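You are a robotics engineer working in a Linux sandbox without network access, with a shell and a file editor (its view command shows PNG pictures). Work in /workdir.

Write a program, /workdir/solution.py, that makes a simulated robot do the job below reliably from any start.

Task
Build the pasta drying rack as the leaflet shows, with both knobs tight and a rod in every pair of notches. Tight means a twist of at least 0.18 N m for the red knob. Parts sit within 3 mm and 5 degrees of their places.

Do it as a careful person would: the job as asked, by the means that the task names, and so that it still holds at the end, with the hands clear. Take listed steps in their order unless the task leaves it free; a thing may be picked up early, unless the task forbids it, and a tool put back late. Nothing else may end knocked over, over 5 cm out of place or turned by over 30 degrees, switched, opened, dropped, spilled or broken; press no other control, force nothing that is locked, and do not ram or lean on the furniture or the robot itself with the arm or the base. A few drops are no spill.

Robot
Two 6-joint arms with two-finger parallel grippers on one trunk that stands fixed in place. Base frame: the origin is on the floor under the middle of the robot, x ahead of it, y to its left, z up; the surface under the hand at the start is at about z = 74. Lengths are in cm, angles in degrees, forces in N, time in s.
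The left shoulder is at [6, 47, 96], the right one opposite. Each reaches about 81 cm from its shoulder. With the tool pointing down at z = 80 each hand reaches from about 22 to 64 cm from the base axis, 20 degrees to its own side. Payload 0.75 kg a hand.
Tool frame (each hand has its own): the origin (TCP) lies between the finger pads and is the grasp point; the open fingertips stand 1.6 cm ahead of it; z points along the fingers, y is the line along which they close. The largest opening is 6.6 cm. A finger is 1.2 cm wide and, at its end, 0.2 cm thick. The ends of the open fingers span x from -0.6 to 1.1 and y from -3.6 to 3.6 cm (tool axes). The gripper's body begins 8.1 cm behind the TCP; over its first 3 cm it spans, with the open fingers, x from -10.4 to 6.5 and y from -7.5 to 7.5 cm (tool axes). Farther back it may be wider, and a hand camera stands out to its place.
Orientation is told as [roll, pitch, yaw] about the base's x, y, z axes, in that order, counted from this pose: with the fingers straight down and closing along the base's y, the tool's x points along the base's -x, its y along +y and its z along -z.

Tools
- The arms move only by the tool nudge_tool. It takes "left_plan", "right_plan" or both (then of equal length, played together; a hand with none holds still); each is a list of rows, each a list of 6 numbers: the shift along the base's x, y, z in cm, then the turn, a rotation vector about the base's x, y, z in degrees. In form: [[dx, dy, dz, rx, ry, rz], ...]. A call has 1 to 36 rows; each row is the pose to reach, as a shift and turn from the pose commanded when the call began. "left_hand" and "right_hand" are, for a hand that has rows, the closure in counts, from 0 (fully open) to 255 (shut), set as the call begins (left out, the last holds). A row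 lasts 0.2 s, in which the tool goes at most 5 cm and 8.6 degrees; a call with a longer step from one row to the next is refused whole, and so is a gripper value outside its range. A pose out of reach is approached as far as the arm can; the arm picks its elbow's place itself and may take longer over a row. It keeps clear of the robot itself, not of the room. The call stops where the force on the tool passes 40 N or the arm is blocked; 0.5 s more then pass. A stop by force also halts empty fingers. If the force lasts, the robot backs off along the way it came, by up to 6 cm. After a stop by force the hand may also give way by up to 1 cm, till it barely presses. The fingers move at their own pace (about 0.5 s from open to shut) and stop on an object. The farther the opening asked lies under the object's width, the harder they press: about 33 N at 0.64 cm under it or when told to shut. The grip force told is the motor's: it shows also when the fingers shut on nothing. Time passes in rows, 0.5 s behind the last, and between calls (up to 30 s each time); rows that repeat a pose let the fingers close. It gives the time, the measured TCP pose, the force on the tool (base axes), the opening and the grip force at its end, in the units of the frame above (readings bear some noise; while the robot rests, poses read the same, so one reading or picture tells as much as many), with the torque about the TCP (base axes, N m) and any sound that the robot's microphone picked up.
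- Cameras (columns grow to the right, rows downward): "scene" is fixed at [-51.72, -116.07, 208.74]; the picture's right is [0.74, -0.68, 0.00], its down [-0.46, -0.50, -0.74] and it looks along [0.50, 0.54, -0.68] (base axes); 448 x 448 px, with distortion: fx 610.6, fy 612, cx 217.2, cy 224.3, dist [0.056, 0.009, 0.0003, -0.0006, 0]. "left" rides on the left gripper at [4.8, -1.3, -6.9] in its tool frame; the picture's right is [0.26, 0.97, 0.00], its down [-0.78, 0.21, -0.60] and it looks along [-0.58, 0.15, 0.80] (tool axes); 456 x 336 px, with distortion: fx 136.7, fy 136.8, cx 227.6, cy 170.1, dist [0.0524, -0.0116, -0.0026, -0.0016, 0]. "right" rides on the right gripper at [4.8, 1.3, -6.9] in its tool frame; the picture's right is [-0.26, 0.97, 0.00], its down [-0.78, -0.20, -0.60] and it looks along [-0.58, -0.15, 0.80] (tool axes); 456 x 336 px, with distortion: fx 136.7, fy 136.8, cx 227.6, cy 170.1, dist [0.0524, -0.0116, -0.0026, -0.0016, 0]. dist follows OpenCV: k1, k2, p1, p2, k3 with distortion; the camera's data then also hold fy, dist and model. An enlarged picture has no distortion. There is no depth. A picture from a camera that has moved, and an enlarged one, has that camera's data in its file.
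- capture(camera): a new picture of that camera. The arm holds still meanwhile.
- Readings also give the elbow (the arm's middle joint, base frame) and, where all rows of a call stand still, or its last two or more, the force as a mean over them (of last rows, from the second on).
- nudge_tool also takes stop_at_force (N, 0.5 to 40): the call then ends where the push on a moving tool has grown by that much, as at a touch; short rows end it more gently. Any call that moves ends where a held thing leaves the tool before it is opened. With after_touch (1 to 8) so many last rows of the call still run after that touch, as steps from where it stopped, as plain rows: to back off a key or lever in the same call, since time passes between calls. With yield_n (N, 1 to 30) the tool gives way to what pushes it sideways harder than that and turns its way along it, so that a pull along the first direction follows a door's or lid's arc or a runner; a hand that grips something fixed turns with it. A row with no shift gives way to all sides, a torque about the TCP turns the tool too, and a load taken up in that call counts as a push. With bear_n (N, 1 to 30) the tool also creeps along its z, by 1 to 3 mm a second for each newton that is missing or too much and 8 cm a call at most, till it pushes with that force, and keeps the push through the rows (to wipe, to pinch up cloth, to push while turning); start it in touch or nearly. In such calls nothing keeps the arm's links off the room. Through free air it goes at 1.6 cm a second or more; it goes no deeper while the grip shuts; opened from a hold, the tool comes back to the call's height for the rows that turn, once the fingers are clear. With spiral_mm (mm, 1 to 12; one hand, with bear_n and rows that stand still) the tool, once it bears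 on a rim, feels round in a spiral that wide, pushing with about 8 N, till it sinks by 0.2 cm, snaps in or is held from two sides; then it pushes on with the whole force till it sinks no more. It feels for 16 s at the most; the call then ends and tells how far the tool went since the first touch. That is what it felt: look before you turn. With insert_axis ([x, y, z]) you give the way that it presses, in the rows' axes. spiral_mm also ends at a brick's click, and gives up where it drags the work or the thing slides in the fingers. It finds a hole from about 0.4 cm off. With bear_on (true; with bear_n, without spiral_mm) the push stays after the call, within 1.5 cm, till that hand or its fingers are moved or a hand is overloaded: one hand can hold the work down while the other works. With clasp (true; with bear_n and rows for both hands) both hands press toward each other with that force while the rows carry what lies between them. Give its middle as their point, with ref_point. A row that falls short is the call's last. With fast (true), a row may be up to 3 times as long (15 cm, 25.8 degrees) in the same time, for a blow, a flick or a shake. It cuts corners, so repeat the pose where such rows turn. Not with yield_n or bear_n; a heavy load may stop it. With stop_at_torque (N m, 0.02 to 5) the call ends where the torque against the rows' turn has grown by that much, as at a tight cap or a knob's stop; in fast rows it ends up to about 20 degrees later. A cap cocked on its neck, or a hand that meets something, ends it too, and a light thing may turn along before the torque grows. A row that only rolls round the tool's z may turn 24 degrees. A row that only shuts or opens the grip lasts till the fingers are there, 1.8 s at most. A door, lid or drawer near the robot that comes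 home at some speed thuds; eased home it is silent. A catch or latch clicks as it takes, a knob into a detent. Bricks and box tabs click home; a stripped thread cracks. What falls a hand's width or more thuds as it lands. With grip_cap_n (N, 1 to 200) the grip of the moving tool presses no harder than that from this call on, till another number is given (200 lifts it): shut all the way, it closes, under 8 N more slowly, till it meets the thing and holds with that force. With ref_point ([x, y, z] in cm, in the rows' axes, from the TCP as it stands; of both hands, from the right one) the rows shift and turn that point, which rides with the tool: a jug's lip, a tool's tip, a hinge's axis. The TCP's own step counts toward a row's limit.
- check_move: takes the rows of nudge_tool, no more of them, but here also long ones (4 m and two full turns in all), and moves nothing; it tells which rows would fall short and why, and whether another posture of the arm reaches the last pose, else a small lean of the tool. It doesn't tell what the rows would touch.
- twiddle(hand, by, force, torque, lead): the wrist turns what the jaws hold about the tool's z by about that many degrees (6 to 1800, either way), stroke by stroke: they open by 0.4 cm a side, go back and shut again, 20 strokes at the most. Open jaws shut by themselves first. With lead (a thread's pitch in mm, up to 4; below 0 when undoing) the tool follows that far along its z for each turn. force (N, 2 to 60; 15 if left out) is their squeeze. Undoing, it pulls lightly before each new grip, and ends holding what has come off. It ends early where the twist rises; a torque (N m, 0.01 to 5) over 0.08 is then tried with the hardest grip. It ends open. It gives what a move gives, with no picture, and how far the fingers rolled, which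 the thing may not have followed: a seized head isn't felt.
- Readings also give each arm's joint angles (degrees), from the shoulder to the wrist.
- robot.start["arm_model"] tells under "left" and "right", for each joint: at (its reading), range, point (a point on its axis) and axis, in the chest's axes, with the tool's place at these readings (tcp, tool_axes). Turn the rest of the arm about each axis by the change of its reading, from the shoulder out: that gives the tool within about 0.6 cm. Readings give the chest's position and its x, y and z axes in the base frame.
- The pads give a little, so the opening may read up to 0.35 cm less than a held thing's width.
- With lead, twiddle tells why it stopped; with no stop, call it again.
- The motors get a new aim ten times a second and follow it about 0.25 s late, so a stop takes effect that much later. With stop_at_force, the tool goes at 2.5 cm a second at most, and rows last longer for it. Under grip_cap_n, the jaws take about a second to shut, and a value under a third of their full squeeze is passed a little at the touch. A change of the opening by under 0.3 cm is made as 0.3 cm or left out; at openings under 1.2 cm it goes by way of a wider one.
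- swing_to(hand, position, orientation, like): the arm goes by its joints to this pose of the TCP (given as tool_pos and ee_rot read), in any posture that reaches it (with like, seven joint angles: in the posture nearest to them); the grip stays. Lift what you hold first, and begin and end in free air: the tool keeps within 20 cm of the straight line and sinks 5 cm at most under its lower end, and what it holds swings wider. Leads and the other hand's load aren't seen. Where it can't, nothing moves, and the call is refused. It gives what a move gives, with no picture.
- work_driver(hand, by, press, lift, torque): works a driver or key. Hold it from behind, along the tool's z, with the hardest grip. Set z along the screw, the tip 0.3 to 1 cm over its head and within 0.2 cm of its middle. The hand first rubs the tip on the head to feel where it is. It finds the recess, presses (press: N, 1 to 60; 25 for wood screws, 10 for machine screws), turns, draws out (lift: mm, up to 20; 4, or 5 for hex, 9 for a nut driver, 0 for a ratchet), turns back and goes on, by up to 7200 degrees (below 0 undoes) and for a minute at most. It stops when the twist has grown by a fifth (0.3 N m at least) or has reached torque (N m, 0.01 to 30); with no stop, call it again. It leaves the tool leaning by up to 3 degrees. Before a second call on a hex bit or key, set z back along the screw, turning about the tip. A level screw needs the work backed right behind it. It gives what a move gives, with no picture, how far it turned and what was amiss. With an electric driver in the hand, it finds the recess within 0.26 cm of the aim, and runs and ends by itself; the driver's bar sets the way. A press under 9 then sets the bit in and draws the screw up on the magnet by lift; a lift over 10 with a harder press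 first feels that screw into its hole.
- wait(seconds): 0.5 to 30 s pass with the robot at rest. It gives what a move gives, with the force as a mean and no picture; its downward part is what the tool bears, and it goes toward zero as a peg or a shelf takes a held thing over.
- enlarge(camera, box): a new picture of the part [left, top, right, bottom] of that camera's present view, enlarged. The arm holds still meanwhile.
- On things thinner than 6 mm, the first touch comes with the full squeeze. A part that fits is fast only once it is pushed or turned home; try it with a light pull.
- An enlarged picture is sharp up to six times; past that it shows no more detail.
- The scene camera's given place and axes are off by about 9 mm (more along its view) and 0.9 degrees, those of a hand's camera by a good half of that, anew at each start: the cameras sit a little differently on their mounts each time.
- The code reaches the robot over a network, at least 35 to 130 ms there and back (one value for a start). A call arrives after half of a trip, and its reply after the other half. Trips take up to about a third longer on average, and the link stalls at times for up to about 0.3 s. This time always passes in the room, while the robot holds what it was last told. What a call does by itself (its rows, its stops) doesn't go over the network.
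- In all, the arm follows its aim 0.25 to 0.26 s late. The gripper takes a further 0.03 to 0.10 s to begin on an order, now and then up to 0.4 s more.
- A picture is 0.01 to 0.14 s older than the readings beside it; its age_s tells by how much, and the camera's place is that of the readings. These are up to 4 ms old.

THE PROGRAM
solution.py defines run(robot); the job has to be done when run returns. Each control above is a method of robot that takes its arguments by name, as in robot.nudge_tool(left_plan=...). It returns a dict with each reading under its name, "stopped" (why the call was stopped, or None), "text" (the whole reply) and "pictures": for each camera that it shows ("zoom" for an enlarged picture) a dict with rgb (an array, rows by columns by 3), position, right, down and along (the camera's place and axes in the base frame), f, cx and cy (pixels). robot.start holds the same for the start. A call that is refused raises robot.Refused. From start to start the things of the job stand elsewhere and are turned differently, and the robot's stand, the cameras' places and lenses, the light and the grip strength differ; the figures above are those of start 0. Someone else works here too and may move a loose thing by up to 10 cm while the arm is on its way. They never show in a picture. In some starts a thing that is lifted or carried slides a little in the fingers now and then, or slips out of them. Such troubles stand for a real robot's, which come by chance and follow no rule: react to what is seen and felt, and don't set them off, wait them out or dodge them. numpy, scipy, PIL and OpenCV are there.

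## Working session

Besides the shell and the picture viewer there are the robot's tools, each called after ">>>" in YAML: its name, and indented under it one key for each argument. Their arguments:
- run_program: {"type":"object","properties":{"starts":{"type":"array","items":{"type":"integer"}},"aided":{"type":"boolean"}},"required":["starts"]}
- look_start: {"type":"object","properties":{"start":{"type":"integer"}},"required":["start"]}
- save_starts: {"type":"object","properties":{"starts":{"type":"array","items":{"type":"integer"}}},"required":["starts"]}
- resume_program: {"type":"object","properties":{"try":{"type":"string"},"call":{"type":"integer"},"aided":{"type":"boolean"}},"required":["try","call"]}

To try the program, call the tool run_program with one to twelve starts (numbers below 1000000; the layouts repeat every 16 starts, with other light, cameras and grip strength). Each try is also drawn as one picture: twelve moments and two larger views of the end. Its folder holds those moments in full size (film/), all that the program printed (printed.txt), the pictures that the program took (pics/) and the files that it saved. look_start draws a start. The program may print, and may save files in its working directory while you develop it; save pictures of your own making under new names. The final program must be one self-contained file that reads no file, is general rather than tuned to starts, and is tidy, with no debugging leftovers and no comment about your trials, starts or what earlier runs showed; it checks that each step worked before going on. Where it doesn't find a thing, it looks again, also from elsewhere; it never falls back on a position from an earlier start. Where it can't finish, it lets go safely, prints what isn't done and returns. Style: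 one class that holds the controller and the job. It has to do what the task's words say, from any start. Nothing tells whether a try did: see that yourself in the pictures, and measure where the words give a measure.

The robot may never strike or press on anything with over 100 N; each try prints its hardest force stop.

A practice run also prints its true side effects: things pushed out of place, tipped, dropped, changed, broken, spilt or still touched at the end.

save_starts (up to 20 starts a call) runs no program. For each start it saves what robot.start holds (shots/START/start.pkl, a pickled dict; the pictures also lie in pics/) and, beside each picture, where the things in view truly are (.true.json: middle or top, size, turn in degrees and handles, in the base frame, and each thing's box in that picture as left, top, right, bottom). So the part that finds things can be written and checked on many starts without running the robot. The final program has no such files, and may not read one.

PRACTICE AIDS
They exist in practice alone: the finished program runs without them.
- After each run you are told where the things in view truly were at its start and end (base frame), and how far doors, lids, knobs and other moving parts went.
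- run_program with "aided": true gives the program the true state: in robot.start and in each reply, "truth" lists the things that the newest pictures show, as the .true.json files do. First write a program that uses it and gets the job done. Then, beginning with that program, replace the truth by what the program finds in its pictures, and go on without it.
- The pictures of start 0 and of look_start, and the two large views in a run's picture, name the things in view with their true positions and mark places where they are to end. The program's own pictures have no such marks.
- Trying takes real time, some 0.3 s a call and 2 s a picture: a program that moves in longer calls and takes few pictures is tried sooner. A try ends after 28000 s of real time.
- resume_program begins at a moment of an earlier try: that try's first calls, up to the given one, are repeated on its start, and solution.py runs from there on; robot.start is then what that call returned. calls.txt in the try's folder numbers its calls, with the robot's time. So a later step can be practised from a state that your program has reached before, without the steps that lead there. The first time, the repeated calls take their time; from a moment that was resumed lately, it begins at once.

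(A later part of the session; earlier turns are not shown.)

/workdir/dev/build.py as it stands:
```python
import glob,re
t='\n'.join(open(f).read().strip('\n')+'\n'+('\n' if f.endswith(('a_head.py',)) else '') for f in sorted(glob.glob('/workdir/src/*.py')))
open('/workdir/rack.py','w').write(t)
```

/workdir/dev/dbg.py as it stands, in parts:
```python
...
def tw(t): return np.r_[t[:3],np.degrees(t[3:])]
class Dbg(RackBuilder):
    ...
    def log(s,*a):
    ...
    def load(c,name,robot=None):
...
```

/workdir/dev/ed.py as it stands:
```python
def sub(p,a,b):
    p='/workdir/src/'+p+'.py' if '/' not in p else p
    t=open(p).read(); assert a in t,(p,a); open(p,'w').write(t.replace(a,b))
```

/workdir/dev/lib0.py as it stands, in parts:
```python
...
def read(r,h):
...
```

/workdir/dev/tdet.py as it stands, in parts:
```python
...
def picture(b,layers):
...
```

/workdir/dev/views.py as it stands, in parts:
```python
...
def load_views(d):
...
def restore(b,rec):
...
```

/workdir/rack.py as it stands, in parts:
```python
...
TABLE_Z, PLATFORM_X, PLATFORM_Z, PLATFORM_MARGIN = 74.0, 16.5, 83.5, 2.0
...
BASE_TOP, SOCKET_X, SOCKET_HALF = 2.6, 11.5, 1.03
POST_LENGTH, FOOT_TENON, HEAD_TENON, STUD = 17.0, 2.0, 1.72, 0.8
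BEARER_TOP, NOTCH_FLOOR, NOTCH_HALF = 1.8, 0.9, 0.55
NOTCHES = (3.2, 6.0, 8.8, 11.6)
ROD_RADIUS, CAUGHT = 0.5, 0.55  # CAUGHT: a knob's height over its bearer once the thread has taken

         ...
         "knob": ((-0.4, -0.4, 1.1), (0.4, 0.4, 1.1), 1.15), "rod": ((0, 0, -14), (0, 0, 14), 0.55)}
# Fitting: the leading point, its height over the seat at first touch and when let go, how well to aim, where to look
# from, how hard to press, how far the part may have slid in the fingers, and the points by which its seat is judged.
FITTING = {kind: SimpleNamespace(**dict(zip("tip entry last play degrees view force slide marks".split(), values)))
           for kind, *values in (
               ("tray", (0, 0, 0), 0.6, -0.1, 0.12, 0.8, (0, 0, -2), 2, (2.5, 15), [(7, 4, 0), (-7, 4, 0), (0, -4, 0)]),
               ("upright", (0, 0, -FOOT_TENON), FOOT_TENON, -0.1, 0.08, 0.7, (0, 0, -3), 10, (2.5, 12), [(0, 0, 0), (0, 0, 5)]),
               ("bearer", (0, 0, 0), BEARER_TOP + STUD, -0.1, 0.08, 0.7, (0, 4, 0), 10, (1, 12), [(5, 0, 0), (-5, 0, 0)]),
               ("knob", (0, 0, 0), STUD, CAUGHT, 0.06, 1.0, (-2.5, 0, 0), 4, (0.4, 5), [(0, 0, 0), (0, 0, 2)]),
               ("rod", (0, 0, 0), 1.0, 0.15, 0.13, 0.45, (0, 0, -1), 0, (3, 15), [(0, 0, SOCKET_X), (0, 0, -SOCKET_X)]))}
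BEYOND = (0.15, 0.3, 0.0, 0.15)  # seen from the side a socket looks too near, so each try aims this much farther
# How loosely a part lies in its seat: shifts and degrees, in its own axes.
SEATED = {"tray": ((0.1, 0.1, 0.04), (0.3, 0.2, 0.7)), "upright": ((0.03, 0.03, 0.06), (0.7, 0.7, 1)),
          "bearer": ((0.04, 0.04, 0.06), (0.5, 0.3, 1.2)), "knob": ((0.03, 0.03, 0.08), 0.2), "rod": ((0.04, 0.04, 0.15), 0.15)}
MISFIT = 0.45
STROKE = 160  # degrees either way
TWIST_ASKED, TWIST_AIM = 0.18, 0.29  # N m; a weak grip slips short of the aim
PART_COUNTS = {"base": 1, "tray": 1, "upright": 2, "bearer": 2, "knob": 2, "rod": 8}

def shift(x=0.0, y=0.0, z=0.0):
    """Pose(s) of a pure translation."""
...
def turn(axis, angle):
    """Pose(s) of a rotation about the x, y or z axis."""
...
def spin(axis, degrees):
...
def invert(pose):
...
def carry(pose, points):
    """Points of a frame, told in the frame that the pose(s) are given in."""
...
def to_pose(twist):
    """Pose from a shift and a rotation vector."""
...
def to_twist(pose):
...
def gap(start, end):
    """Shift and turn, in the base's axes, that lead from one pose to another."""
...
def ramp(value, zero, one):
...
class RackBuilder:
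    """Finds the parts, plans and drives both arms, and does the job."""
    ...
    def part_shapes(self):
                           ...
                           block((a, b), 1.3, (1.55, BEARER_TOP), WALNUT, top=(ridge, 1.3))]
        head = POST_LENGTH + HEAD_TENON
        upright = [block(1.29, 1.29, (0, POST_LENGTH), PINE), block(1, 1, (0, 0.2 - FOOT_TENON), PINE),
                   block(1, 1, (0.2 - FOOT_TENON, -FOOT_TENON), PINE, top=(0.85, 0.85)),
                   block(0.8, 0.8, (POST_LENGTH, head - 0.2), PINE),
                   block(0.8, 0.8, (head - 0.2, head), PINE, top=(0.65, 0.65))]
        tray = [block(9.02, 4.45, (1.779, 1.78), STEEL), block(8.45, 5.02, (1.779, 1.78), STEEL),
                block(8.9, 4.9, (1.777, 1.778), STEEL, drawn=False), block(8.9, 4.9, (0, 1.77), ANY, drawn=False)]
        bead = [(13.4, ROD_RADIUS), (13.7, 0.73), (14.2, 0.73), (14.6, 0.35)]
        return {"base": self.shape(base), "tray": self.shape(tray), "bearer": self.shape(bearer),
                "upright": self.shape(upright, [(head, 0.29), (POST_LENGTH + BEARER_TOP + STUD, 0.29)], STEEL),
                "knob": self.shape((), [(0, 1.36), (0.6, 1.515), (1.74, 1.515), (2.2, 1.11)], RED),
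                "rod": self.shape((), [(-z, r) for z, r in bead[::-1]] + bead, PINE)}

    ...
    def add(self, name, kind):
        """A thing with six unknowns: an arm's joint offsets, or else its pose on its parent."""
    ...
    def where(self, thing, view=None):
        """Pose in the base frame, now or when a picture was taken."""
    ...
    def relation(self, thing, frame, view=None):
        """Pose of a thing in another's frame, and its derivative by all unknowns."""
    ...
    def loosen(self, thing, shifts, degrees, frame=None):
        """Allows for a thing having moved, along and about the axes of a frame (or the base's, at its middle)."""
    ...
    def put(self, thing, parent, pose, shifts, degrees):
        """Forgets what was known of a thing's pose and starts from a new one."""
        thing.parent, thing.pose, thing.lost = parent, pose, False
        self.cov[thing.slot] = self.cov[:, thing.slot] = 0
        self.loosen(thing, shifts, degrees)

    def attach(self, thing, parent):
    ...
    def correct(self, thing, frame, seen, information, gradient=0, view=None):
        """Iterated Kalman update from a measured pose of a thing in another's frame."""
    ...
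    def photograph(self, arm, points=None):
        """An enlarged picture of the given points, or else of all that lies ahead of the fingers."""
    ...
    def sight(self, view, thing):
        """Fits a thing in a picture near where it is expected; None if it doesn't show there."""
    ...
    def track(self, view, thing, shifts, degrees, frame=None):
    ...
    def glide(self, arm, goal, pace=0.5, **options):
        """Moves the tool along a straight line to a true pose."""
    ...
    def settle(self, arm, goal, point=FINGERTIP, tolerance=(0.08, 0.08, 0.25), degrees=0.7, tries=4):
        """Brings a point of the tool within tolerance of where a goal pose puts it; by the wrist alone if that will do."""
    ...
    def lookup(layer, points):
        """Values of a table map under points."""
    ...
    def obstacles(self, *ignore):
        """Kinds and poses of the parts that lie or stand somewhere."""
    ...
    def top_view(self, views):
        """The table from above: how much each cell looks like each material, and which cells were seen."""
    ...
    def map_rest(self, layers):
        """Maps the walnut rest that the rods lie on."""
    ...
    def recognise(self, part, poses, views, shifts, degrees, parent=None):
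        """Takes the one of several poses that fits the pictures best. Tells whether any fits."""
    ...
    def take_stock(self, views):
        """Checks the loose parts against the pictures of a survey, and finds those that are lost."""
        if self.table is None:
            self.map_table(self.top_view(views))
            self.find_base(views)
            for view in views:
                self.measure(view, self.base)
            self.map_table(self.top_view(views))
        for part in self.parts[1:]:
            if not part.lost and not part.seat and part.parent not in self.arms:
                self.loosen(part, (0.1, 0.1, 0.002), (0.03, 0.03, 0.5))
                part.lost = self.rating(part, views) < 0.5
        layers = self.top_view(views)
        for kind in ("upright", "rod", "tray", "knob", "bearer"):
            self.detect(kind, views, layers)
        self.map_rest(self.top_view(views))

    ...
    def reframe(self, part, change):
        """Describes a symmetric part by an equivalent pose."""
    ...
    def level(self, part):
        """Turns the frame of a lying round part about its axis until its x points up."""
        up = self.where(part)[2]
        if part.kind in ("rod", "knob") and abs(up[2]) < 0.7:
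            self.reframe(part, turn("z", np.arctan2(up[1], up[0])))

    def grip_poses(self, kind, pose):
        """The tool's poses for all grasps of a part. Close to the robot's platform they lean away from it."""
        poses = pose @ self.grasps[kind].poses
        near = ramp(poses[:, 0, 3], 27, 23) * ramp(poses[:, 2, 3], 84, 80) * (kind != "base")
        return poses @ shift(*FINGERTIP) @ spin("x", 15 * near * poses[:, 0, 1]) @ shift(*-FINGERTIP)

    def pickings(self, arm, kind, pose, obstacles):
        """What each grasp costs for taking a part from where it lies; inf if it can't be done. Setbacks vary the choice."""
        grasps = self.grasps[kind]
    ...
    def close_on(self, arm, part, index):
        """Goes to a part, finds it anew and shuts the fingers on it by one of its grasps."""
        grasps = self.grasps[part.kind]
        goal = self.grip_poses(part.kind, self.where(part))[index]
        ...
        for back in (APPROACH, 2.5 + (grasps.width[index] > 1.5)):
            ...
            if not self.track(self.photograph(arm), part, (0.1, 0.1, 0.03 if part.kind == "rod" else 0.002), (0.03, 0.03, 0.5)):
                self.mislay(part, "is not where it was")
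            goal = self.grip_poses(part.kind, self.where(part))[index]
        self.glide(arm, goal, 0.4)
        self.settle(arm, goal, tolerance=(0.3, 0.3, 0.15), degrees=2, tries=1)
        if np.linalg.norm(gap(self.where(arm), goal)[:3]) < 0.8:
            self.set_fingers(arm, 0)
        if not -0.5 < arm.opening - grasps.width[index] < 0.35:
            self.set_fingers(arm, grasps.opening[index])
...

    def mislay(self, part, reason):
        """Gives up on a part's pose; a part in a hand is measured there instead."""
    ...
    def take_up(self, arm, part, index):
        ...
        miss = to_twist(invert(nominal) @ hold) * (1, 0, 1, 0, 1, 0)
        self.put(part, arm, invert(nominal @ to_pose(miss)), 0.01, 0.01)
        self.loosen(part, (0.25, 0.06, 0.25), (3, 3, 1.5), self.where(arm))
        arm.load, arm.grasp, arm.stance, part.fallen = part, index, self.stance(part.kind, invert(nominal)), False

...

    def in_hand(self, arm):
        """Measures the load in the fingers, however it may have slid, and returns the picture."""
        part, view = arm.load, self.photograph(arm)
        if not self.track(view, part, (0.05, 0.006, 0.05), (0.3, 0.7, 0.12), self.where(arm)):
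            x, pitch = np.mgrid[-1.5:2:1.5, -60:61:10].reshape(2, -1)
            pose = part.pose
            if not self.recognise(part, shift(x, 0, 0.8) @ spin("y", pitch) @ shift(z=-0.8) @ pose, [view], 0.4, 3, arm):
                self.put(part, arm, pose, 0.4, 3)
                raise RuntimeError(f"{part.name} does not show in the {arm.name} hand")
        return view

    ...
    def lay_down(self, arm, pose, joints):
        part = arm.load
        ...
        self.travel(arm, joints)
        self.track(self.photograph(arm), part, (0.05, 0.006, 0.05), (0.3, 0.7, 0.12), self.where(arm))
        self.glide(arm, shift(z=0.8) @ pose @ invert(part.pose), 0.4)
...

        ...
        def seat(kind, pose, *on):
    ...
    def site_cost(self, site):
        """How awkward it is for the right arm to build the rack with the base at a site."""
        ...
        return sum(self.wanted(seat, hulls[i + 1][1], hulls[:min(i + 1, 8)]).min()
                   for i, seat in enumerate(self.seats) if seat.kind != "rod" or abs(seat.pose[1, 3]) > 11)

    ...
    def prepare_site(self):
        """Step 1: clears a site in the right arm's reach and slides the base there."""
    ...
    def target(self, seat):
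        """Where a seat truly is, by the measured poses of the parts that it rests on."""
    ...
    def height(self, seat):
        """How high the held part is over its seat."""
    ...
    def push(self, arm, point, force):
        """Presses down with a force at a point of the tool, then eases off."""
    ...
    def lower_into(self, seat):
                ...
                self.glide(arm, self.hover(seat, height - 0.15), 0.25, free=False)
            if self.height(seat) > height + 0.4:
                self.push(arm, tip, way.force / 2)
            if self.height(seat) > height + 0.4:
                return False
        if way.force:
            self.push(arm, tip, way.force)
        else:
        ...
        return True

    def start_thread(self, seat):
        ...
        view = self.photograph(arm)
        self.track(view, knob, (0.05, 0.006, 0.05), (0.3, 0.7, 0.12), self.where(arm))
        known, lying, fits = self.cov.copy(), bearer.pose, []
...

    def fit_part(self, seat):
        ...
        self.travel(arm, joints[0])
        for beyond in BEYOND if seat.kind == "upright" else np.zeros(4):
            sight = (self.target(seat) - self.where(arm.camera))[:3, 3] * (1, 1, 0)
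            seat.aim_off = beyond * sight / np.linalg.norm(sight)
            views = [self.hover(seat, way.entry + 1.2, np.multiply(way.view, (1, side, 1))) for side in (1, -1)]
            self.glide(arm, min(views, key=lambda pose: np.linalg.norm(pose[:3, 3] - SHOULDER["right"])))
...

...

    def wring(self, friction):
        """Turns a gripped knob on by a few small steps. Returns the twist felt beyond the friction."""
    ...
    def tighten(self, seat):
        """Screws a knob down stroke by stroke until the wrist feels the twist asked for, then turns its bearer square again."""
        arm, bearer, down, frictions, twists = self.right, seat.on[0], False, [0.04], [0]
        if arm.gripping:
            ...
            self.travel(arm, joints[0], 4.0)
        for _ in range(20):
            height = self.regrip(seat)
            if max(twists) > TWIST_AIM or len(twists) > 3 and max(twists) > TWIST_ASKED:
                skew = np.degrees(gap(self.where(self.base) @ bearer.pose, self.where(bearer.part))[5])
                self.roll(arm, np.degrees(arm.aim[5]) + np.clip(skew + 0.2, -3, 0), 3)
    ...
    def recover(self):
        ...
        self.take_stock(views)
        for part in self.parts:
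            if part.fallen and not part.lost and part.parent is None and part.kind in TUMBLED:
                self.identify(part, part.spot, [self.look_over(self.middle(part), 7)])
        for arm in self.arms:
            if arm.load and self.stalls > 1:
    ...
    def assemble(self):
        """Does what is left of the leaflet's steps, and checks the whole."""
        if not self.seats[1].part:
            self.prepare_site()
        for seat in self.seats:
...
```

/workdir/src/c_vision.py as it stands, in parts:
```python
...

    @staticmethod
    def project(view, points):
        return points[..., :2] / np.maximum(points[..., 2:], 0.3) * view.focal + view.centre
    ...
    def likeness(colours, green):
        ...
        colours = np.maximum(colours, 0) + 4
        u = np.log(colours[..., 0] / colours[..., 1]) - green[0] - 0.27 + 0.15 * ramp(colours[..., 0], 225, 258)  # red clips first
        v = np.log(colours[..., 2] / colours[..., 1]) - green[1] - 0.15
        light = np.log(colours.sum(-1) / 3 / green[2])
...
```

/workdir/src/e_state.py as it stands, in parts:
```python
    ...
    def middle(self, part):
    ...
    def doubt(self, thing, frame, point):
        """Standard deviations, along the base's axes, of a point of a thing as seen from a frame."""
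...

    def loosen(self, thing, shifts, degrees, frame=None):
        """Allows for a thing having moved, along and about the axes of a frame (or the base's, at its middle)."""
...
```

```bash
cd /workdir/dev; python3 qs.py '035*' | cut -c1-900; cat > /tmp/e.py <<'E'
from views import *
import re
V=load_views('035_start34'); b=Dbg.load('/workdir/runs/035_start34/stock.pkl'); by={p.name:p for p in b.parts}
for m in re.finditer(r'v (\d+) (rod \d) (OK|BAD) q=([\d.]+)/([\d.]+) n=(\d+)',open('/workdir/runs/035_start34/log.txt').read().split('DUMP stock.pkl')[1]):
    if float(m[4])<0.7:
        v=restore(b,V[int(m[1])]); p=by[m[2]]
        if p.lost: continue
        b.loosen(p,(0.1,0.1,0.03),(0.03,0.03,0.5)); f=b.sight(v,p); print(m[0], f and (round(f.quality,2),round(f.weakest,2),tw(to_twist(invert(b.relation(p,v.arm.camera,v)[0])@f.pose))))
E
PYTHONPATH=.:$PYTHONPATH python3 /tmp/e.py
```

```text
upright 405 q [0.61 0.72 0.81 0.85] w [0.28 0.48 0.5  0.5 ]
    28:54=0.64/0.2/103 28:83=0.59/0.45/44 30:46=0.72/0.09/88 32:71=0.59/0.42/21
base 503 q [0.45 0.68 0.77 0.82] w [0.22 0.41 0.5  0.5 ]
    28:129=0.4/0.38/20 29:62=0.79/0.22/74 30:23=0.81/0.15/127 30:46=0.27/0.06/74 31:63=0.76/0.2/102 32:22=0.45/0.01/244 32:122=0.4/0.24/41 32:123=0.43/0.26/38 32:142=0.53/0.5/24 32:143=0.25/0.21/22 32:154=0.51/0.43/93 34:136=0.58/0.36/54
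knob 218 q [0.49 0.6  0.68 0.74] w [0.25 0.41 0.49 0.5 ]
    28:85=0.57/0.37/70 28:101=0.49/0.31/69 29:78=0.51/0.24/57 31:94=0.4/0.27/63 32:93=0.55/0.4/61 34:85=0.49/0.06/65 34:87=0.52/0.39/57 34:101=0.48/0.07/66
tray 408 q [0.25 0.47 0.67 0.81] w [0.16 0.25 0.45 0.5 ]
    28:66=0.55/0.41/150 28:150=0.42/0.27/16 28:159=0.41/0.37/116 28:161=0.51/0.46/106 28:179=0.58/0.47/112 28:180=0.58/0.5/93 28:189=0.27/0.25/68 28:190=0.18/0.2/44 28:191=0.42/0.25/86 28:192=0.59/0.41/140 29:74=0.59/0.43/92 29:75=0.59/0.44/107 29:95=0.54/0.45/109 29:98=0.55/0.38/82 29:99=0.58/0.45/105 29:100=0.47/0.35/143 29:101=0.48/0.37/139 29:102=0.48/0.35/145 29:103=0.52/0.36/165 29:104=0.57/0.4/182 29:109=0.55/0.45/127 29:118=0.59/0.47/81 29:169=0.53/0.21/31 29:187=0.32/0.3/57 29:188=0.26/0.24/51 29:189=0.47/0.31/76 30:34=0.49/0.17/215 30:34=0.47/0.17/190 30:38=0.27/0.22/185 30:39=0.25/0.19/189 30:40=0.56/0.46/258 30:46=0.45/0.21/221 30:57=0.07/0.05/109 30:58=0.1/0.08/21 31:49=0.55/0.41/68 31:56=0.72/0.16/198 31:140=0.47/0.23/124 31:168=0.49/0.47/71 31:169=0.5/0.46/78 32:52=0.56/0.46/217 32:53=0.56/0.48/189 32:54=0.41/0.34/259 32:58=0.48/0.09/217 32:59=0.4/0.16/219 32:60=0.53/0.28/
bearer 414 q [0.58 0.61 0.76 0.82] w [0.29 0.41 0.5  0.52]
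    28:70=0.58/0.41/128 28:108=0.58/0.42/71 28:109=0.59/0.41/70 28:110=0.59/0.41/67 29:89=0.59/0.35/87 29:98=0.78/0.19/73 31:29=0.23/0.01/89 31:82=0.59/0.41/87 31:85=0.57/0.42/82 31:87=0.59/0.42/84 31:89=0.58/0.43/81 31:90=0.55/0.35/84 32:70=0.59/0.36/102 32:71=0.59/0.5/104 32:79=0.69/0.22/50
rod 601 q [0.49 0.7  0.82 0.85] w [0.3  0.46 0.5  0.5 ]
    34:115=0.52/0.32/198 34:129=0.54/0.36/195 34:130=0.52/0.38/208 34:131=0.79/0.22/58 34:139=0.43/0.38/196 34:140=0.35/0.3/202 34:153=0.43/0.37/197 34:154=0.54/0.25/236 34:158=0.83/0.19/250 34:163=0.49/0.33/203 34:164=0.47/0.3/212 34:173=0.43/0.37/197 34:174=0.34/0.27/202 34:187=0.53/0.36/204 34:188=0.57/0.46/201 34:240=0.51/0.42/137 34:264=0.58/0.34/126
left 80 q [0.63 0.66 0.75 0.8 ] w [0.24 0.38 0.51 0.52]
    34:45=0.65/0.23/103 34:119=0.67/0.24/103 34:143=0.66/0.24/103
right 78 q [0.5  0.6  0.64 0.73] w [0.15 0.29 0.35 0.5 ]
    34:47=0.48/0.15/104 34:51=0.51/0.14/104 34:52=0.56/0.21/79 34:247=0.58/0.32/100
v 115 rod 4 OK q=0.52/0.32 n=198 (0.73, np.float64(0.5), array([ 0.15, -0.12,  0.14, -0.14, -0.32, -0.  ]))
v 116 rod 4 OK q=0.61/0.44 n=218 (0.8, np.float64(0.5), array([ 0.16,  0.04,  0.08,  0.  , -0.17, -0.  ]))
v 129 rod 4 OK q=0.54/0.36 n=195 (0.71, np.float64(0.5), array([ 0.07, -0.05,  0.13,  0.03, -0.23,  0.  ]))
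v 130 rod 4 OK q=0.52/0.38 n=208 (0.8, np.float64(0.5), array([ 0.11, -0.  ,  0.07, -0.01, -0.14, -0.  ]))
v 139 rod 1 OK q=0.43/0.38 n=196 (0.69, np.float64(0.5), array([ 0.09, -0.19, -0.08,  0.2 , -0.15,  0.  ]))
v 140 rod 1 BAD q=0.35/0.30 n=202 (0.77, np.float64(0.5), array([ 0.12, -0.58,  0.03,  2.63,  0.16, -0.  ]))
v 153 rod 2 OK q=0.43/0.37 n=197 (0.68, np.float64(0.5), array([ 0.11, -0.21, -0.04,  0.27, -0.15, -0.  ]))
v 154 rod 2 OK q=0.54/0.25 n=236 (0.76, np.float64(0.5), array([ 0.13, -0.61, -0.01,  2.52,  0.21, -0.02]))
v 163 rod 1 OK q=0.49/0.33 n=203 (0.6, np.float64(0.45), array([ 0.13, -0.24, -0.03, -0.07, -0.21, -0.01]))
v 164 rod 1 OK q=0.47/0.30 n=212 (0.7, np.float64(0.5), array([ 0.08, -0.02,  0.04,  0.05, -0.05, -0.01]))
v 173 rod 3 OK q=0.43/0.37 n=197 (0.69, np.float64(0.5), array([ 0.06, -0.34, -0.16, -0.2 , -0.1 ,  0.02]))
v 174 rod 3 BAD q=0.34/0.27 n=202 (0.75, np.float64(0.5), array([ 0.07, -0.58,  0.01,  2.49,  0.17,  0.01]))
v 187 rod 3 OK q=0.53/0.36 n=204 (0.7, np.float64(0.5), array([ 0.1 , -0.15, -0.04,  0.14, -0.13, -0.02]))
v 188 rod 3 OK q=0.57/0.46 n=201 (0.74, np.float64(0.5), array([ 0.05, -0.03,  0.05,  0.07, -0.04, -0.01]))
v 207 rod 7 OK q=0.65/0.35 n=168 (0.78, np.float64(0.5), array([ 0.14, -0.51, -0.28, -0.56, -0.12,  0.02]))
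v 287 rod 8 OK q=0.63/0.45 n=198 (0.78, np.float64(0.5), array([ 0.2 , -0.2 ,  0.04,  0.02, -0.53,  0.06]))
v 288 rod 8 OK q=0.67/0.50 n=204 (0.83, np.float64(0.5), array([ 0.06, -0.02,  0.08,  0.06, -0.14,  0.01]))
```

```bash
cd /workdir; grep -h "LOWERED\|THREAD" runs/035*/log.txt | sed 's/  */ /g' | grep -v "rod True" | cut -c1-130; python3 - <<'E'
import re
L=open('/workdir/runs/035_start30/log.txt').read().split('\n')
i=[k for k,l in enumerate(L) if 'LOWERED upright False' in l][0]
for l in L[i-8:i+8]: print(re.sub(' +',' ',re.sub(r' q \[[^]]*\]','',l))[:170])
E
```

```text
[131 149s] LOWERED tray False [ 0.18 0.05 0.52 0.27 -0.56 -0.07] radial [ 0.05 -0.18]
[140 157s] LOWERED tray True [ 0.03 0.04 0.13 0.22 -0.31 -0.21] radial [ 0.04 -0.03]
[163 184s] LOWERED upright True [-0.26 0.06 -0.18 -0.41 0.17 0.75] radial [0.24 0.11]
[184 210s] LOWERED upright True [ 0.19 -0.04 -0.09 0.65 0.71 -0.76] radial [0.15 0.08]
[207 237s] LOWERED bearer True [ 0.38 -0.07 0.12 0.33 -0.27 -0.16] radial [0.29 0.25]
[232 270s] LOWERED bearer True [-0.05 0.07 -0.04 0.64 0.27 -0.34] radial [0.05 0.07]
[274 318s] THREAD True [ 0.08 0.13 0.53 0.43 -0.06 -0.23]
[355 442s] THREAD True [-0.17 0.23 0.58 0.56 0.19 0. ]
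[141 158s] LOWERED tray True [ 0.02 0.09 -0.1 0.01 0.05 0.22] radial [ 0.07 -0.06]
[166 184s] LOWERED upright True [ 0.3 0. -0.1 -0.22 -0.04 0.18] radial [ 0.3 -0.03]
[196 218s] LOWERED upright True [ 0.21 0.12 -0.02 0.4 0.23 -0.35] radial [0.21 0.13]
[221 249s] LOWERED bearer True [ 0.2 -0.03 -0.04 -0.11 -0.19 -0.11] radial [ 0.2 -0.05]
[244 276s] LOWERED bearer True [ 0.23 0.03 0.17 0.45 -0.81 -0.2 ] radial [0.23 0.04]
[271 310s] THREAD True [-0.08 0. 0.49 -0.18 0.01 -0.04]
[358 452s] THREAD True [-0.01 0.01 0.53 0.01 0.04 -0.2 ]
[94 112s] LOWERED tray True [ 0.13 0.06 0.02 0.27 -0.46 -0.42] radial [0.07 0.13]
[118 139s] LOWERED upright True [ 0.23 0.22 0.01 0.31 -0.28 0.15] radial [0.31 0.12]
[147 172s] LOWERED upright False [ 0.76 0.4 0.93 1.3 -1.09 -0.23] radial [0.91 0.06]
[202 242s] LOWERED tray True [ 0.14 -0.12 0. 0. -0.47 -0.07] radial [-0.17 -0.08]
[138 180s] LOWERED tray True [ 0.03 0.01 -0.03 0.15 0.05 -0.18] radial [0.02 0.02]
[165 208s] LOWERED upright True [ 0.3 0.24 0.07 0.24 -0.3 0.04] radial [0.39 0.02]
[192 240s] LOWERED upright True [ 0.25 0.21 0.02 0.29 -0.01 -0.46] radial [0.33 0.03]
[219 275s] LOWERED bearer True [ 0.09 0.06 0.06 0.14 -0.38 0.1 ] radial [0.11 0.01]
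[242 304s] LOWERED bearer True [-0.01 0.01 0.24 0.36 -0.36 0.02] radial [-0. 0.01]
[268 338s] THREAD True [-0.01 -0.14 0.52 -0.01 -0.09 -0.07]
[386 506s] THREAD True [-0.05 0.07 0.57 -0. -0.16 -0.29]
[121 154s] LOWERED tray False [ 0.33 0.05 0.51 0.4 -0.71 -0.06] radial [-0.14 -0.31]
[130 162s] LOWERED tray False [ 0.25 0.02 0.51 0.17 -0.67 0. ] radial [-0.11 -0.23]
[140 170s] LOWERED tray True [ 0.11 0.01 0.05 0.11 -0.26 0.09] radial [-0.05 -0.1 ]
[170 205s] LOWERED upright True [ 0.33 0.01 0.04 0.24 -0.18 -0.31] radial [0.34 0.03]
[198 242s] LOWERED upright True [ 0.3 0.06 -0.07 0.12 0.2 -0.24] radial [0.3 0.08]
[222 273s] LOWERED bearer True [ 0.18 -0.1 -0.01 0.02 -0.24 0.2 ] radial [ 0.19 -0.06]
[244 308s] LOWERED bearer True [-0.03 -0.03 -0.11 -0.1 -0.26 -0.01] radial [0.02 0.04]
[271 343s] THREAD True [-0.1 0.04 0.55 -0.06 -0.08 0.22]
[350 479s] THREAD True [-0.08 0.17 0.58 -0.09 -0.15 0.48]
[147 162s] LOWERED tray True [0.1 0.02 0.13 0.23 0.03 0.17] radial [-0.01 -0.11]
[172 188s] LOWERED upright True [ 0.29 0.01 -0.02 0.17 0. -0.36] radial [0.27 0.1 ]
[197 217s] LOWERED upright True [ 0.24 -0.14 0.04 0.02 0.19 -0.06] radial [ 0.27 -0.06]
[221 244s] LOWERED bearer True [ 0.05 -0.04 0.06 0.15 -0.46 0.16] radial [ 0.07 -0.02]
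[245 271s] LOWERED bearer True [ 0.15 -0.05 -0.04 -0.11 -0.28 0.04] radial [0.15 0.02]
[269 298s] THREAD True [-0.02 0. 0.55 -0.03 0. 0.17]
[350 421s] THREAD True [ 0.07 -0.2 0.52 0.08 0.01 0.36]
[140 165s] v 45 tray 1 OK q=0.72/0.48 n=203 d [ 0.03 -0.01 0.06 -0.1 -0.17 0.12]
[141 166s] drive right 1 1.2s at [ 51.21 -26.75 83.65] miss [ 0.03 -0.11 -0.02 -0.26 -0.05 -0.17] F [-3.1, -1.7, 3.2] o 2.53
[142 167s] drive right 1 1.0s at [ 51.23 -26.74 83.64] miss [ 0.03 -0.11 -0.04 -0.05 0.11 -0.17] F [-1.2, -1.0, -1.9] o 2.53
[143 168s] drive right 1 0.9s at [ 51.27 -26.79 83.64] miss [-0. -0.04 -0.06 -0.2 0.11 -0.08] F [-0.3, 1.1, -0.1] o 2.53
[143 168s] settled True [-0.03 -0.07 -0.01 -0.04 0.07 0.06]
[144 169s] drive right 1 1.0s at [ 51.38 -26.83 82.96] miss [-0.13 -0.03 -0.38 -0.39 0.56 0.09] F [-6.1, -1.9, 8.2] o 2.53
[145 170s] drive right 2 1.2s at [ 51.73 -26.68 82.25] miss [-0.49 -0.18 -1.08 -1.67 1.08 0.5 ] F [-6.8, -0.8, 14.7] o 2.53
[147 172s] pushed 5.0 [ 51.78 -26.62 82.19] [-10.6, -3.3, 14.8]
[147 172s] LOWERED upright False [ 0.76 0.4 0.93 1.3 -1.09 -0.23] radial [0.91 0.06]
[148 174s] drive right 3 1.2s at [ 51.51 -26.56 84.15] miss [ 0.27 -0.06 1.04 0.66 -1.34 -0.1 ] F [5.2, 3.4, -14.3] o 2.53
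[149 175s] drive right 3 1.2s at [ 49.28 -28.78 85.61] miss [-0.17 0.33 -0.1 0.87 0.57 0.07] F [6.8, 3.2, -14.1] o 2.55
[150 175s] v 46 upright 1 OK q=0.72/0.09 n=88 d [-0.01 0.36 0.46 5.28 0.71 -0.81]
[150 175s] v 46 base 1 BAD q=0.27/0.06 n=74 d [ 0.02 -0.18 0.01 -0.01 0. -0.33]
[150 175s] v 46 tray 1 OK q=0.45/0.21 n=221 d [ 1.37 -1.98 0.29 -1.32 -0.88 -1.42]
[150 175s] SETBACK RuntimeError('base 1 is not where it was') ['assemble', 'fill', 'fit_part', 'look_at_seat']
[150 175s] DUMP set150.pkl call 150
```

```bash
cd /workdir; for s in 28 29 31 32 34; do echo $s $(grep -h "WRUNG\|FILLED knob" runs/035_start$s/log.txt | sed 's/.*WRUNG//; s/.*FILLED.*/|/; s/friction/f/; s/grip/g/'); done; sed -n '/\[358 /,/FILLED knob/p' runs/035_start29/log.txt | grep "rolled\|regrip\|WRUNG\|REPLY" | cut -c1-110
```

```text
28 0.3 f 0.06 g 33.3 | 0.31 f 0.03 g 33.1 |
29 0.29 f 0.04 g 26.9 | 0.18 f 0.04 g 27.0 0.17 f 0.04 g 26.5 0.19 f 0.04 g 26.8 |
31 0.32 f 0.04 g 29.2 | 0.17 f 0.03 g 29.1 0.3 f 0.03 g 28.2 |
32 0.35 f 0.06 g 32.9 | 0.34 f 0.03 g 33.2 |
34 0.29 f 0.04 g 24.5 | 0.32 f 0.03 g 23.9 |
[359 454s]  rolled True 160 twist 0.01 o 2.85 z 97.81
[361 458s]  rolled True -160 twist 0.01 o 3.95 z 97.85
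[364 461s]  regrip 0.56
[365 465s]  rolled True 160 twist 0.02 o 2.88 z 98.02
[367 470s]  rolled True -160 twist 0.01 o 3.98 z 98.04
[371 473s]  regrip 0.45
[372 476s]  rolled True 160 twist 0.02 o 2.9 z 97.69
[374 481s]  rolled True -160 twist 0.03 o 4.0 z 97.68
[376 483s]  regrip 0.35
[377 487s]  rolled True 159 twist 0.04 o 2.88 z 97.74
[379 491s]  rolled True -160 twist 0.0 o 3.98 z 97.78
[381 493s]  regrip 0.29
[382 497s]  rolled True 159 twist 0.05 o 2.9 z 97.78
[384 502s]  rolled True -160 twist -0.01 o 4.0 z 97.78
[387 505s]  regrip 0.2
[388 508s]  rolled True 159 twist 0.03 o 2.88 z 97.53
[390 513s]  rolled True -160 twist 0.02 o 3.98 z 97.37
[393 516s]  regrip 0.11
[394 522s]  rolled True 159 twist 0.07 o 2.85 z 97.36
[396 527s]  rolled True -160 twist -0.01 o 4.05 z 97.31
[399 530s]  regrip 0.04
[400 533s] REPLY nudge_tool ['stopped in row 12 (right hand): the torque grew by the amount asked; the command
[401 534s]  rolled False -36 twist -0.05 o 2.88 z 97.3
[403 536s]  rolled True -160 twist -0.02 o 3.98 z 97.31
[407 540s]  regrip -0.0
[408 541s]  rolled True -157 twist 0.01 o 2.9 z 97.34
[409 542s]  rolled True -153 twist 0.1 o 2.88 z 97.34
[410 542s]  rolled True -150 twist 0.14 o 2.88 z 97.34
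[411 543s]  rolled True -147 twist 0.24 o 2.85 z 97.35
[412 544s]  rolled True -144 twist 0.26 o 2.85 z 97.33
[412 544s] WRUNG 0.18 friction 0.04 grip 27.0
[414 546s]  rolled True -160 twist -0.0 o 4.05 z 97.34
[419 551s]  regrip -0.03
[420 552s]  rolled True -158 twist 0.21 o 2.9 z 97.4
[421 553s]  rolled True -154 twist 0.16 o 2.9 z 97.39
[422 554s]  rolled True -150 twist 0.08 o 2.9 z 97.39
[423 555s]  rolled True -147 twist 0.13 o 2.85 z 97.39
[424 555s]  rolled True -144 twist 0.26 o 2.85 z 97.39
[424 555s] WRUNG 0.17 friction 0.04 grip 26.5
[426 557s]  rolled True -160 twist 0.01 o 4.05 z 97.38
[431 562s]  regrip -0.02
[432 563s]  rolled True -158 twist 0.24 o 2.9 z 97.29
[433 564s]  rolled True -154 twist 0.14 o 2.9 z 97.29
[434 565s]  rolled True -150 twist 0.08 o 2.9 z 97.29
[435 566s]  rolled True -147 twist 0.1 o 2.85 z 97.31
[436 566s]  rolled True -144 twist 0.29 o 2.85 z 97.32
[436 566s] WRUNG 0.19 friction 0.04 grip 26.8
[438 568s]  rolled True -160 twist -0.01 o 4.05 z 97.33
[440 570s]  regrip -0.02
[441 571s]  rolled True -163 twist -0.07 o 2.9 z 97.36
```

```bash
cd /workdir/dev; python3 - <<'E'
from ed import sub
import re
t=open('/workdir/src/a_head.py').read()
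a=t.index('# Fitting: the leading point'); b=t.index('MISFIT = 0.45')
t=t[:a]+'''# Fitting: the leading point, its height over the seat at first touch and when let go, how well to aim, where to look
# from, how hard to press, how far the part may have slid in the fingers, and the points by which its seat is judged.
FITTING = {kind: SimpleNamespace(**dict(zip("tip entry last play degrees view force slide marks".split(), values)))
           for kind, *values in (
               ("tray", (0, 0, 0), 0.6, -0.1, 0.12, 0.8, (0, 0, -2), 2, (2.5, 15), [(7, 4, 0), (-7, 4, 0), (0, -4, 0)]),
               ("upright", (0, 0, -FOOT_TENON), FOOT_TENON, -0.1, 0.08, 0.7, (0, 0, -3), 10, (2.5, 12), [(0, 0, 0), (0, 0, 5)]),
               ("bearer", (0, 0, 0), BEARER_TOP + STUD, -0.1, 0.08, 0.7, (0, 4, 0), 10, (1, 12), [(5, 0, 0), (-5, 0, 0)]),
               ("knob", (0, 0, 0), STUD, CAUGHT, 0.06, 1.0, (-2.5, 0, 0), 4, (0.4, 5), [(0, 0, 0), (0, 0, 2)]),
               ("rod", (0, 0, 0), 1.0, 0.15, 0.13, 0.45, (0, 0, -1), 0, (3, 15), [(0, 0, SOCKET_X), (0, 0, -SOCKET_X)]))}
BEYOND = {"upright": 0.24, "bearer": 0.08}  # seen from the side a joint looks too near by about this much
ENGAGED = 1.3  # under this height a tenon is in its hole, and drawing it out would lift the other part along
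# How far askew a part may sit in the fingers, in degrees about the tool's axes; flat faces lie square to the pads.
ASKEW = {"tray": (3, 3, 1.5), "upright": (0.35, 3, 0.5), "bearer": (0.35, 3, 0.5), "knob": (3, 3, 1.5), "rod": (3, 3, 1.5)}
# How loosely a part lies in its seat: shifts and degrees, in its own axes.
SEATED = {"tray": ((0.1, 0.1, 0.04), (0.3, 0.2, 0.7)), "upright": ((0.03, 0.03, 0.06), (0.7, 0.7, 1)),
          "bearer": ((0.04, 0.04, 0.06), (0.5, 0.3, 1.2)), "knob": ((0.03, 0.03, 0.08), 0.2), "rod": ((0.04, 0.04, 0.15), 0.15)}
'''+t[b:]
t=t.replace('ROD_RADIUS, CAUGHT = 0.5, 0.55  # CAUGHT: a knob\'s height over its bearer once the thread has taken','ROD_RADIUS, BEAD_RADIUS = 0.5, 0.73\nCAUGHT = 0.55  # a knob\'s height over its bearer once the thread has taken')
open('/workdir/src/a_head.py','w').write(t)
sub('b_models','(13.7, 0.73), (14.2, 0.73)','(13.7, BEAD_RADIUS), (14.2, BEAD_RADIUS)')
sub('e_state','''        self.cov[thing.slot] = self.cov[:, thing.slot] = 0
        self.loosen(thing, shifts, degrees)
''','''        self.cov[thing.slot] = self.cov[:, thing.slot] = 0
        self.loosen(thing, shifts, degrees, self.where(parent) if thing.shape and parent in self.arms else None)
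''')
sub('i_grasp','''        self.put(part, arm, invert(nominal @ to_pose(miss)), 0.01, 0.01)
        self.loosen(part, (0.25, 0.06, 0.25), (3, 3, 1.5), self.where(arm))
''','''        self.put(part, arm, invert(nominal @ to_pose(miss)), (0.25, 0.06, 0.25), ASKEW[part.kind])
''')
sub('i_grasp','''    def in_hand(self, arm):
        """Measures the load in the fingers, however it may have slid, and returns the picture."""
        part, view = arm.load, self.photograph(arm)
        if not self.track(view, part, (0.05, 0.006, 0.05), (0.3, 0.7, 0.12), self.where(arm)):
            x, pitch = np.mgrid[-1.5:2:1.5, -60:61:10].reshape(2, -1)
            pose = part.pose
            if not self.recognise(part, shift(x, 0, 0.8) @ spin("y", pitch) @ shift(z=-0.8) @ pose, [view], 0.4, 3, arm):
                self.put(part, arm, pose, 0.4, 3)
''','''    def look_at_load(self, arm, view):
        """Measures the load in the fingers, where it may have slid a little. Tells whether it showed."""
        degrees = np.multiply(ASKEW[arm.load.kind], (0.1, 0.23, 0.08))
        return self.track(view, arm.load, (0.05, 0.006, 0.05), degrees, self.where(arm))

    def in_hand(self, arm):
        """Measures the load in the fingers, however it may have slid, and returns the picture."""
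        part, view = arm.load, self.photograph(arm)
        if not self.look_at_load(arm, view):
            x, pitch = np.mgrid[-1.5:2:1.5, -60:61:10].reshape(2, -1)
            pose, spread = part.pose, ((0.4, 0.1, 0.4), np.add(ASKEW[part.kind], (0.3, 1, 0.5)))
            if not self.recognise(part, shift(x, 0, 0.8) @ spin("y", pitch) @ shift(z=-0.8) @ pose, [view], *spread, arm):
                self.put(part, arm, pose, *spread)
''')
sub('i_grasp','''self.track(self.photograph(arm), part, (0.05, 0.006, 0.05), (0.3, 0.7, 0.12), self.where(arm))''','''self.look_at_load(arm, self.photograph(arm))''')
sub('k_job','''self.track(view, knob, (0.05, 0.006, 0.05), (0.3, 0.7, 0.12), self.where(arm))''','''self.look_at_load(arm, view)''')
sub('i_grasp','''            self.reframe(part, turn("z", np.arctan2(up[1], up[0])))
''','''            self.reframe(part, turn("z", np.arctan2(up[1], up[0])))

    def keep_above_table(self, part):
        """Takes in that a rod, whose distance is hard to see, lies no lower than on its beads."""
        pose = self.where(part)
        if part.kind == "rod" and pose[2, 3] < TABLE_Z + BEAD_RADIUS:
            up = np.r_[pose[2, :3], 0, 0, 0]
            self.loosen(part, (0, 0, 0.1), 0)
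            self.correct(part, None, shift(z=TABLE_Z + BEAD_RADIUS - pose[2, 3]) @ pose, np.outer(up, up) / 0.03 ** 2)
''')
sub('i_grasp','''                self.mislay(part, "is not where it was")
            goal = self.grip_poses(part.kind, self.where(part))[index]
        self.glide(arm, goal, 0.4)
        self.settle(arm, goal, tolerance=(0.3, 0.3, 0.15), degrees=2, tries=1)
''','''                self.mislay(part, "is not where it was")
            self.keep_above_table(part)
            goal = self.grip_poses(part.kind, self.where(part))[index]
        self.glide(arm, goal, 0.4)
        if gap(goal, self.where(arm))[2] < 0.55:
            self.settle(arm, goal, tolerance=(0.3, 0.3, 0.15), degrees=2, tries=1)
''')
sub('h_survey','''        self.map_rest(self.top_view(views))''','''        for part in self.parts:
            if not part.lost:
                self.keep_above_table(part)
        self.map_rest(self.top_view(views))''')
sub('k_job','''            if self.height(seat) > height + 0.4:
                return False
        if way.force:
            self.push(arm, tip, way.force)
        else:
''','''            if self.height(seat) > max(height + 0.4, ENGAGED * (way.entry > 1.5)):
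                return False
        if way.force:
            self.push(arm, tip, way.force)
            if self.height(seat) > way.last + 0.4:
                self.push(arm, tip, 1.8 * way.force)
        else:
''')
sub('k_job','''        for beyond in BEYOND if seat.kind == "upright" else np.zeros(4):
            sight = (self.target(seat) - self.where(arm.camera))[:3, 3] * (1, 1, 0)
            seat.aim_off = beyond * sight / np.linalg.norm(sight)
''','''        for share in (1, 1.6, 0.4, 1):
            sight = (self.target(seat) - self.where(arm.camera))[:3, 3] * (1, 1, 0)
            seat.aim_off = share * BEYOND.get(seat.kind, 0) * sight / np.linalg.norm(sight)
''')
sub('k_job','''            if max(twists) > TWIST_AIM or len(twists) > 3 and max(twists) > TWIST_ASKED:
''','''            if twists and max(twists) > max(TWIST_AIM - 0.022 * (len(twists) - 1), TWIST_ASKED):
''')
sub('k_job','self.right, seat.on[0], False, [0.04], [0]','self.right, seat.on[0], False, [0.04], []')
sub('k_job','        for _ in range(20):\n            height = self.regrip','        for _ in range(24):\n            height = self.regrip')
sub('k_job','''        if not self.seats[1].part:
            self.prepare_site()''','''        if not self.seats[1].part or self.stalls > 1 and self.site_cost(self.where(self.base)) == np.inf:
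            self.prepare_site()''')
sub('j_site','''if seat.kind != "rod" or abs(seat.pose[1, 3]) > 11)''','''if not seat.done and (seat.kind != "rod" or abs(seat.pose[1, 3]) > 11))''')
E
python3 build.py; grep -n "def doubt" ../rack.py; grep -c "self.doubt" ../rack.py; python3 mock.py 027_start17 035_start34
```

```text
515:    def doubt(self, thing, frame, point):
0
027_start17 ok cpu 15s sim 527s calls 498 pics 163 grasps 28 lays 4 slides 1
035_start34  File "/workdir/rack.py", line 1439, in fetch
    self.pick(*self.best_pick(part, wanted))
               ~~~~~~~~~~~~~~^^^^^^^^^^^^^^
  File "/workdir/rack.py", line 1468, in best_pick
    self.mislay(part, "is out of reach")
    ~~~~~~~~~~~^^^^^^^^^^^^^^^^^^^^^^^^^
  File "/workdir/rack.py", line 1317, in mislay
    raise RuntimeError(f"{part.name} {reason}")
RuntimeError: rod 8 is out of reach
 cpu 11s sim 457s calls 460 pics 152 grasps 25 lays 3 slides 1
```

```bash
cd /workdir/dev; python3 - <<'E'
import re
t=open('/workdir/src/e_state.py').read()
a=t.index('    def doubt('); b=t.index('    def loosen(')
open('/workdir/src/e_state.py','w').write(t[:a]+t[b:])
E
python3 build.py; cat > /tmp/e.py <<'E'
from views import *
import glob
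for f in ['035_start34/set758.pkl','035_start34/set784.pkl','035_start34/set862.pkl']+[x[14:] for x in glob.glob('/workdir/runs/035_start31/set*.pkl')]:
    b=Dbg.load('/workdir/runs/'+f); b.logf=open('/dev/null','w')
    for p in b.parts:
        if p.kind=='rod' and not p.seat and b.middle(p)[2]<75.1:
            p.lost=False; m=b.middle(p); b.keep_above_table(p); b.level(p)
            c=b.pickings(b.left,'rod',b.where(p),b.obstacles(p))
            print(f,p.name,m,b.middle(p),b.where(p)[:3,2],'n',np.isfinite(c).sum(),c.min().round(1),'rest',b.lookup(b.to_rest,carry(b.where(p),np.array([(0,0,z) for z in (-12,-7,0,7,12)]))))
E
PYTHONPATH=.:$PYTHONPATH python3 /tmp/e.py
```

```text
035_start34/set758.pkl rod 8 [39.26 11.5  74.4 ] [39.25 11.47 74.72] [1. 0. 0.] n 36 3.2 rest [6.59 3.2  5.   5.   3.4 ]
035_start34/set784.pkl rod 8 [39.26 11.51 74.36] [39.26 11.42 74.72] [ 1.  0. -0.] n 36 2.8 rest [6.53 2.86 5.   5.   3.13]
035_start34/set862.pkl rod 8 [39.41 11.5  74.48] [39.42 11.43 74.73] [ 1.    0.01 -0.01] n 34 4.6 rest [6.59 2.93 5.   5.   3.33]
035_start31/set80.pkl rod 3 [45.51 46.89 74.48] [45.44 46.87 74.72] [-0.85  0.53  0.  ] n 42 2.9 rest [ 6.8   7.73 12.52 18.25 21.59]
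035_start31/set78.pkl rod 3 [45.51 46.89 74.48] [45.44 46.87 74.72] [-0.85  0.53  0.  ] n 42 2.9 rest [ 6.8   7.73 12.52 18.25 21.59]
035_start31/set347.pkl rod 3 [45.58 46.86 74.44] [45.5  46.82 74.72] [-0.85  0.53  0.  ] n 42 3.5 rest [ 6.8   7.73 12.12 18.25 21.45]
035_start31/set689.pkl rod 3 [45.72 46.83 74.45] [45.65 46.79 74.72] [-0.85  0.53  0.  ] n 42 3.0 rest [ 6.8   7.8  12.19 18.45 21.45]
```

```bash
cd /workdir/dev; cat > /tmp/e.py <<'E'
from views import *
import re,rack,inspect as I,textwrap
V=load_views('035_start34'); b=Dbg.load('/workdir/runs/035_start34/stock.pkl'); by={p.name:p for p in b.parts}
src=textwrap.dedent(I.getsource(RackBuilder.likeness)).replace('@staticmethod\n','')
for var in ('0.15 * ramp(colours[..., 0], 225, 258)','0.22 * ramp(colours[..., 0], 225, 258)','0.2 * ramp(colours[..., 0], 200, 258)'):
  for ex in ('','; v -= 0.08 * ramp(colours[..., 1], 215, 258)'):
    ns=dict(vars(rack)); exec(src.replace('0.15 * ramp(colours[..., 0], 225, 258)',var).replace('green[1] - 0.15','green[1] - 0.15'+ex),ns); b.likeness=ns['likeness']; q=[]
    for i,n in ((115,4),(129,4),(139,1),(153,2),(163,1),(173,3),(187,3),(287,8)):
        v=restore(b,V[i]); p=by[f'rod {n}']; b.loosen(p,(0.1,0.1,0.03),(0.03,0.03,0.5)); q.append(b.sight(v,p).quality)
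    print(var,ex,np.array(q))
E
PYTHONPATH=.:$PYTHONPATH python3 /tmp/e.py
```

```text
0.15 * ramp(colours[..., 0], 225, 258)  [0.73 0.71 0.69 0.68 0.6  0.69 0.7  0.78]
0.15 * ramp(colours[..., 0], 225, 258) ; v -= 0.08 * ramp(colours[..., 1], 215, 258) [0.82 0.83 0.8  0.82 0.7  0.75 0.82 0.84]
0.22 * ramp(colours[..., 0], 225, 258)  [0.68 0.61 0.68 0.45 0.61 0.71 0.58 0.78]
0.22 * ramp(colours[..., 0], 225, 258) ; v -= 0.08 * ramp(colours[..., 1], 215, 258) [0.79 0.77 0.8  0.79 0.73 0.78 0.74 0.84]
0.2 * ramp(colours[..., 0], 200, 258)  [0.68 0.65 0.67 0.65 0.61 0.7  0.62 0.76]
0.2 * ramp(colours[..., 0], 200, 258) ; v -= 0.08 * ramp(colours[..., 1], 215, 258) [0.79 0.79 0.8  0.8  0.73 0.77 0.77 0.82]
```

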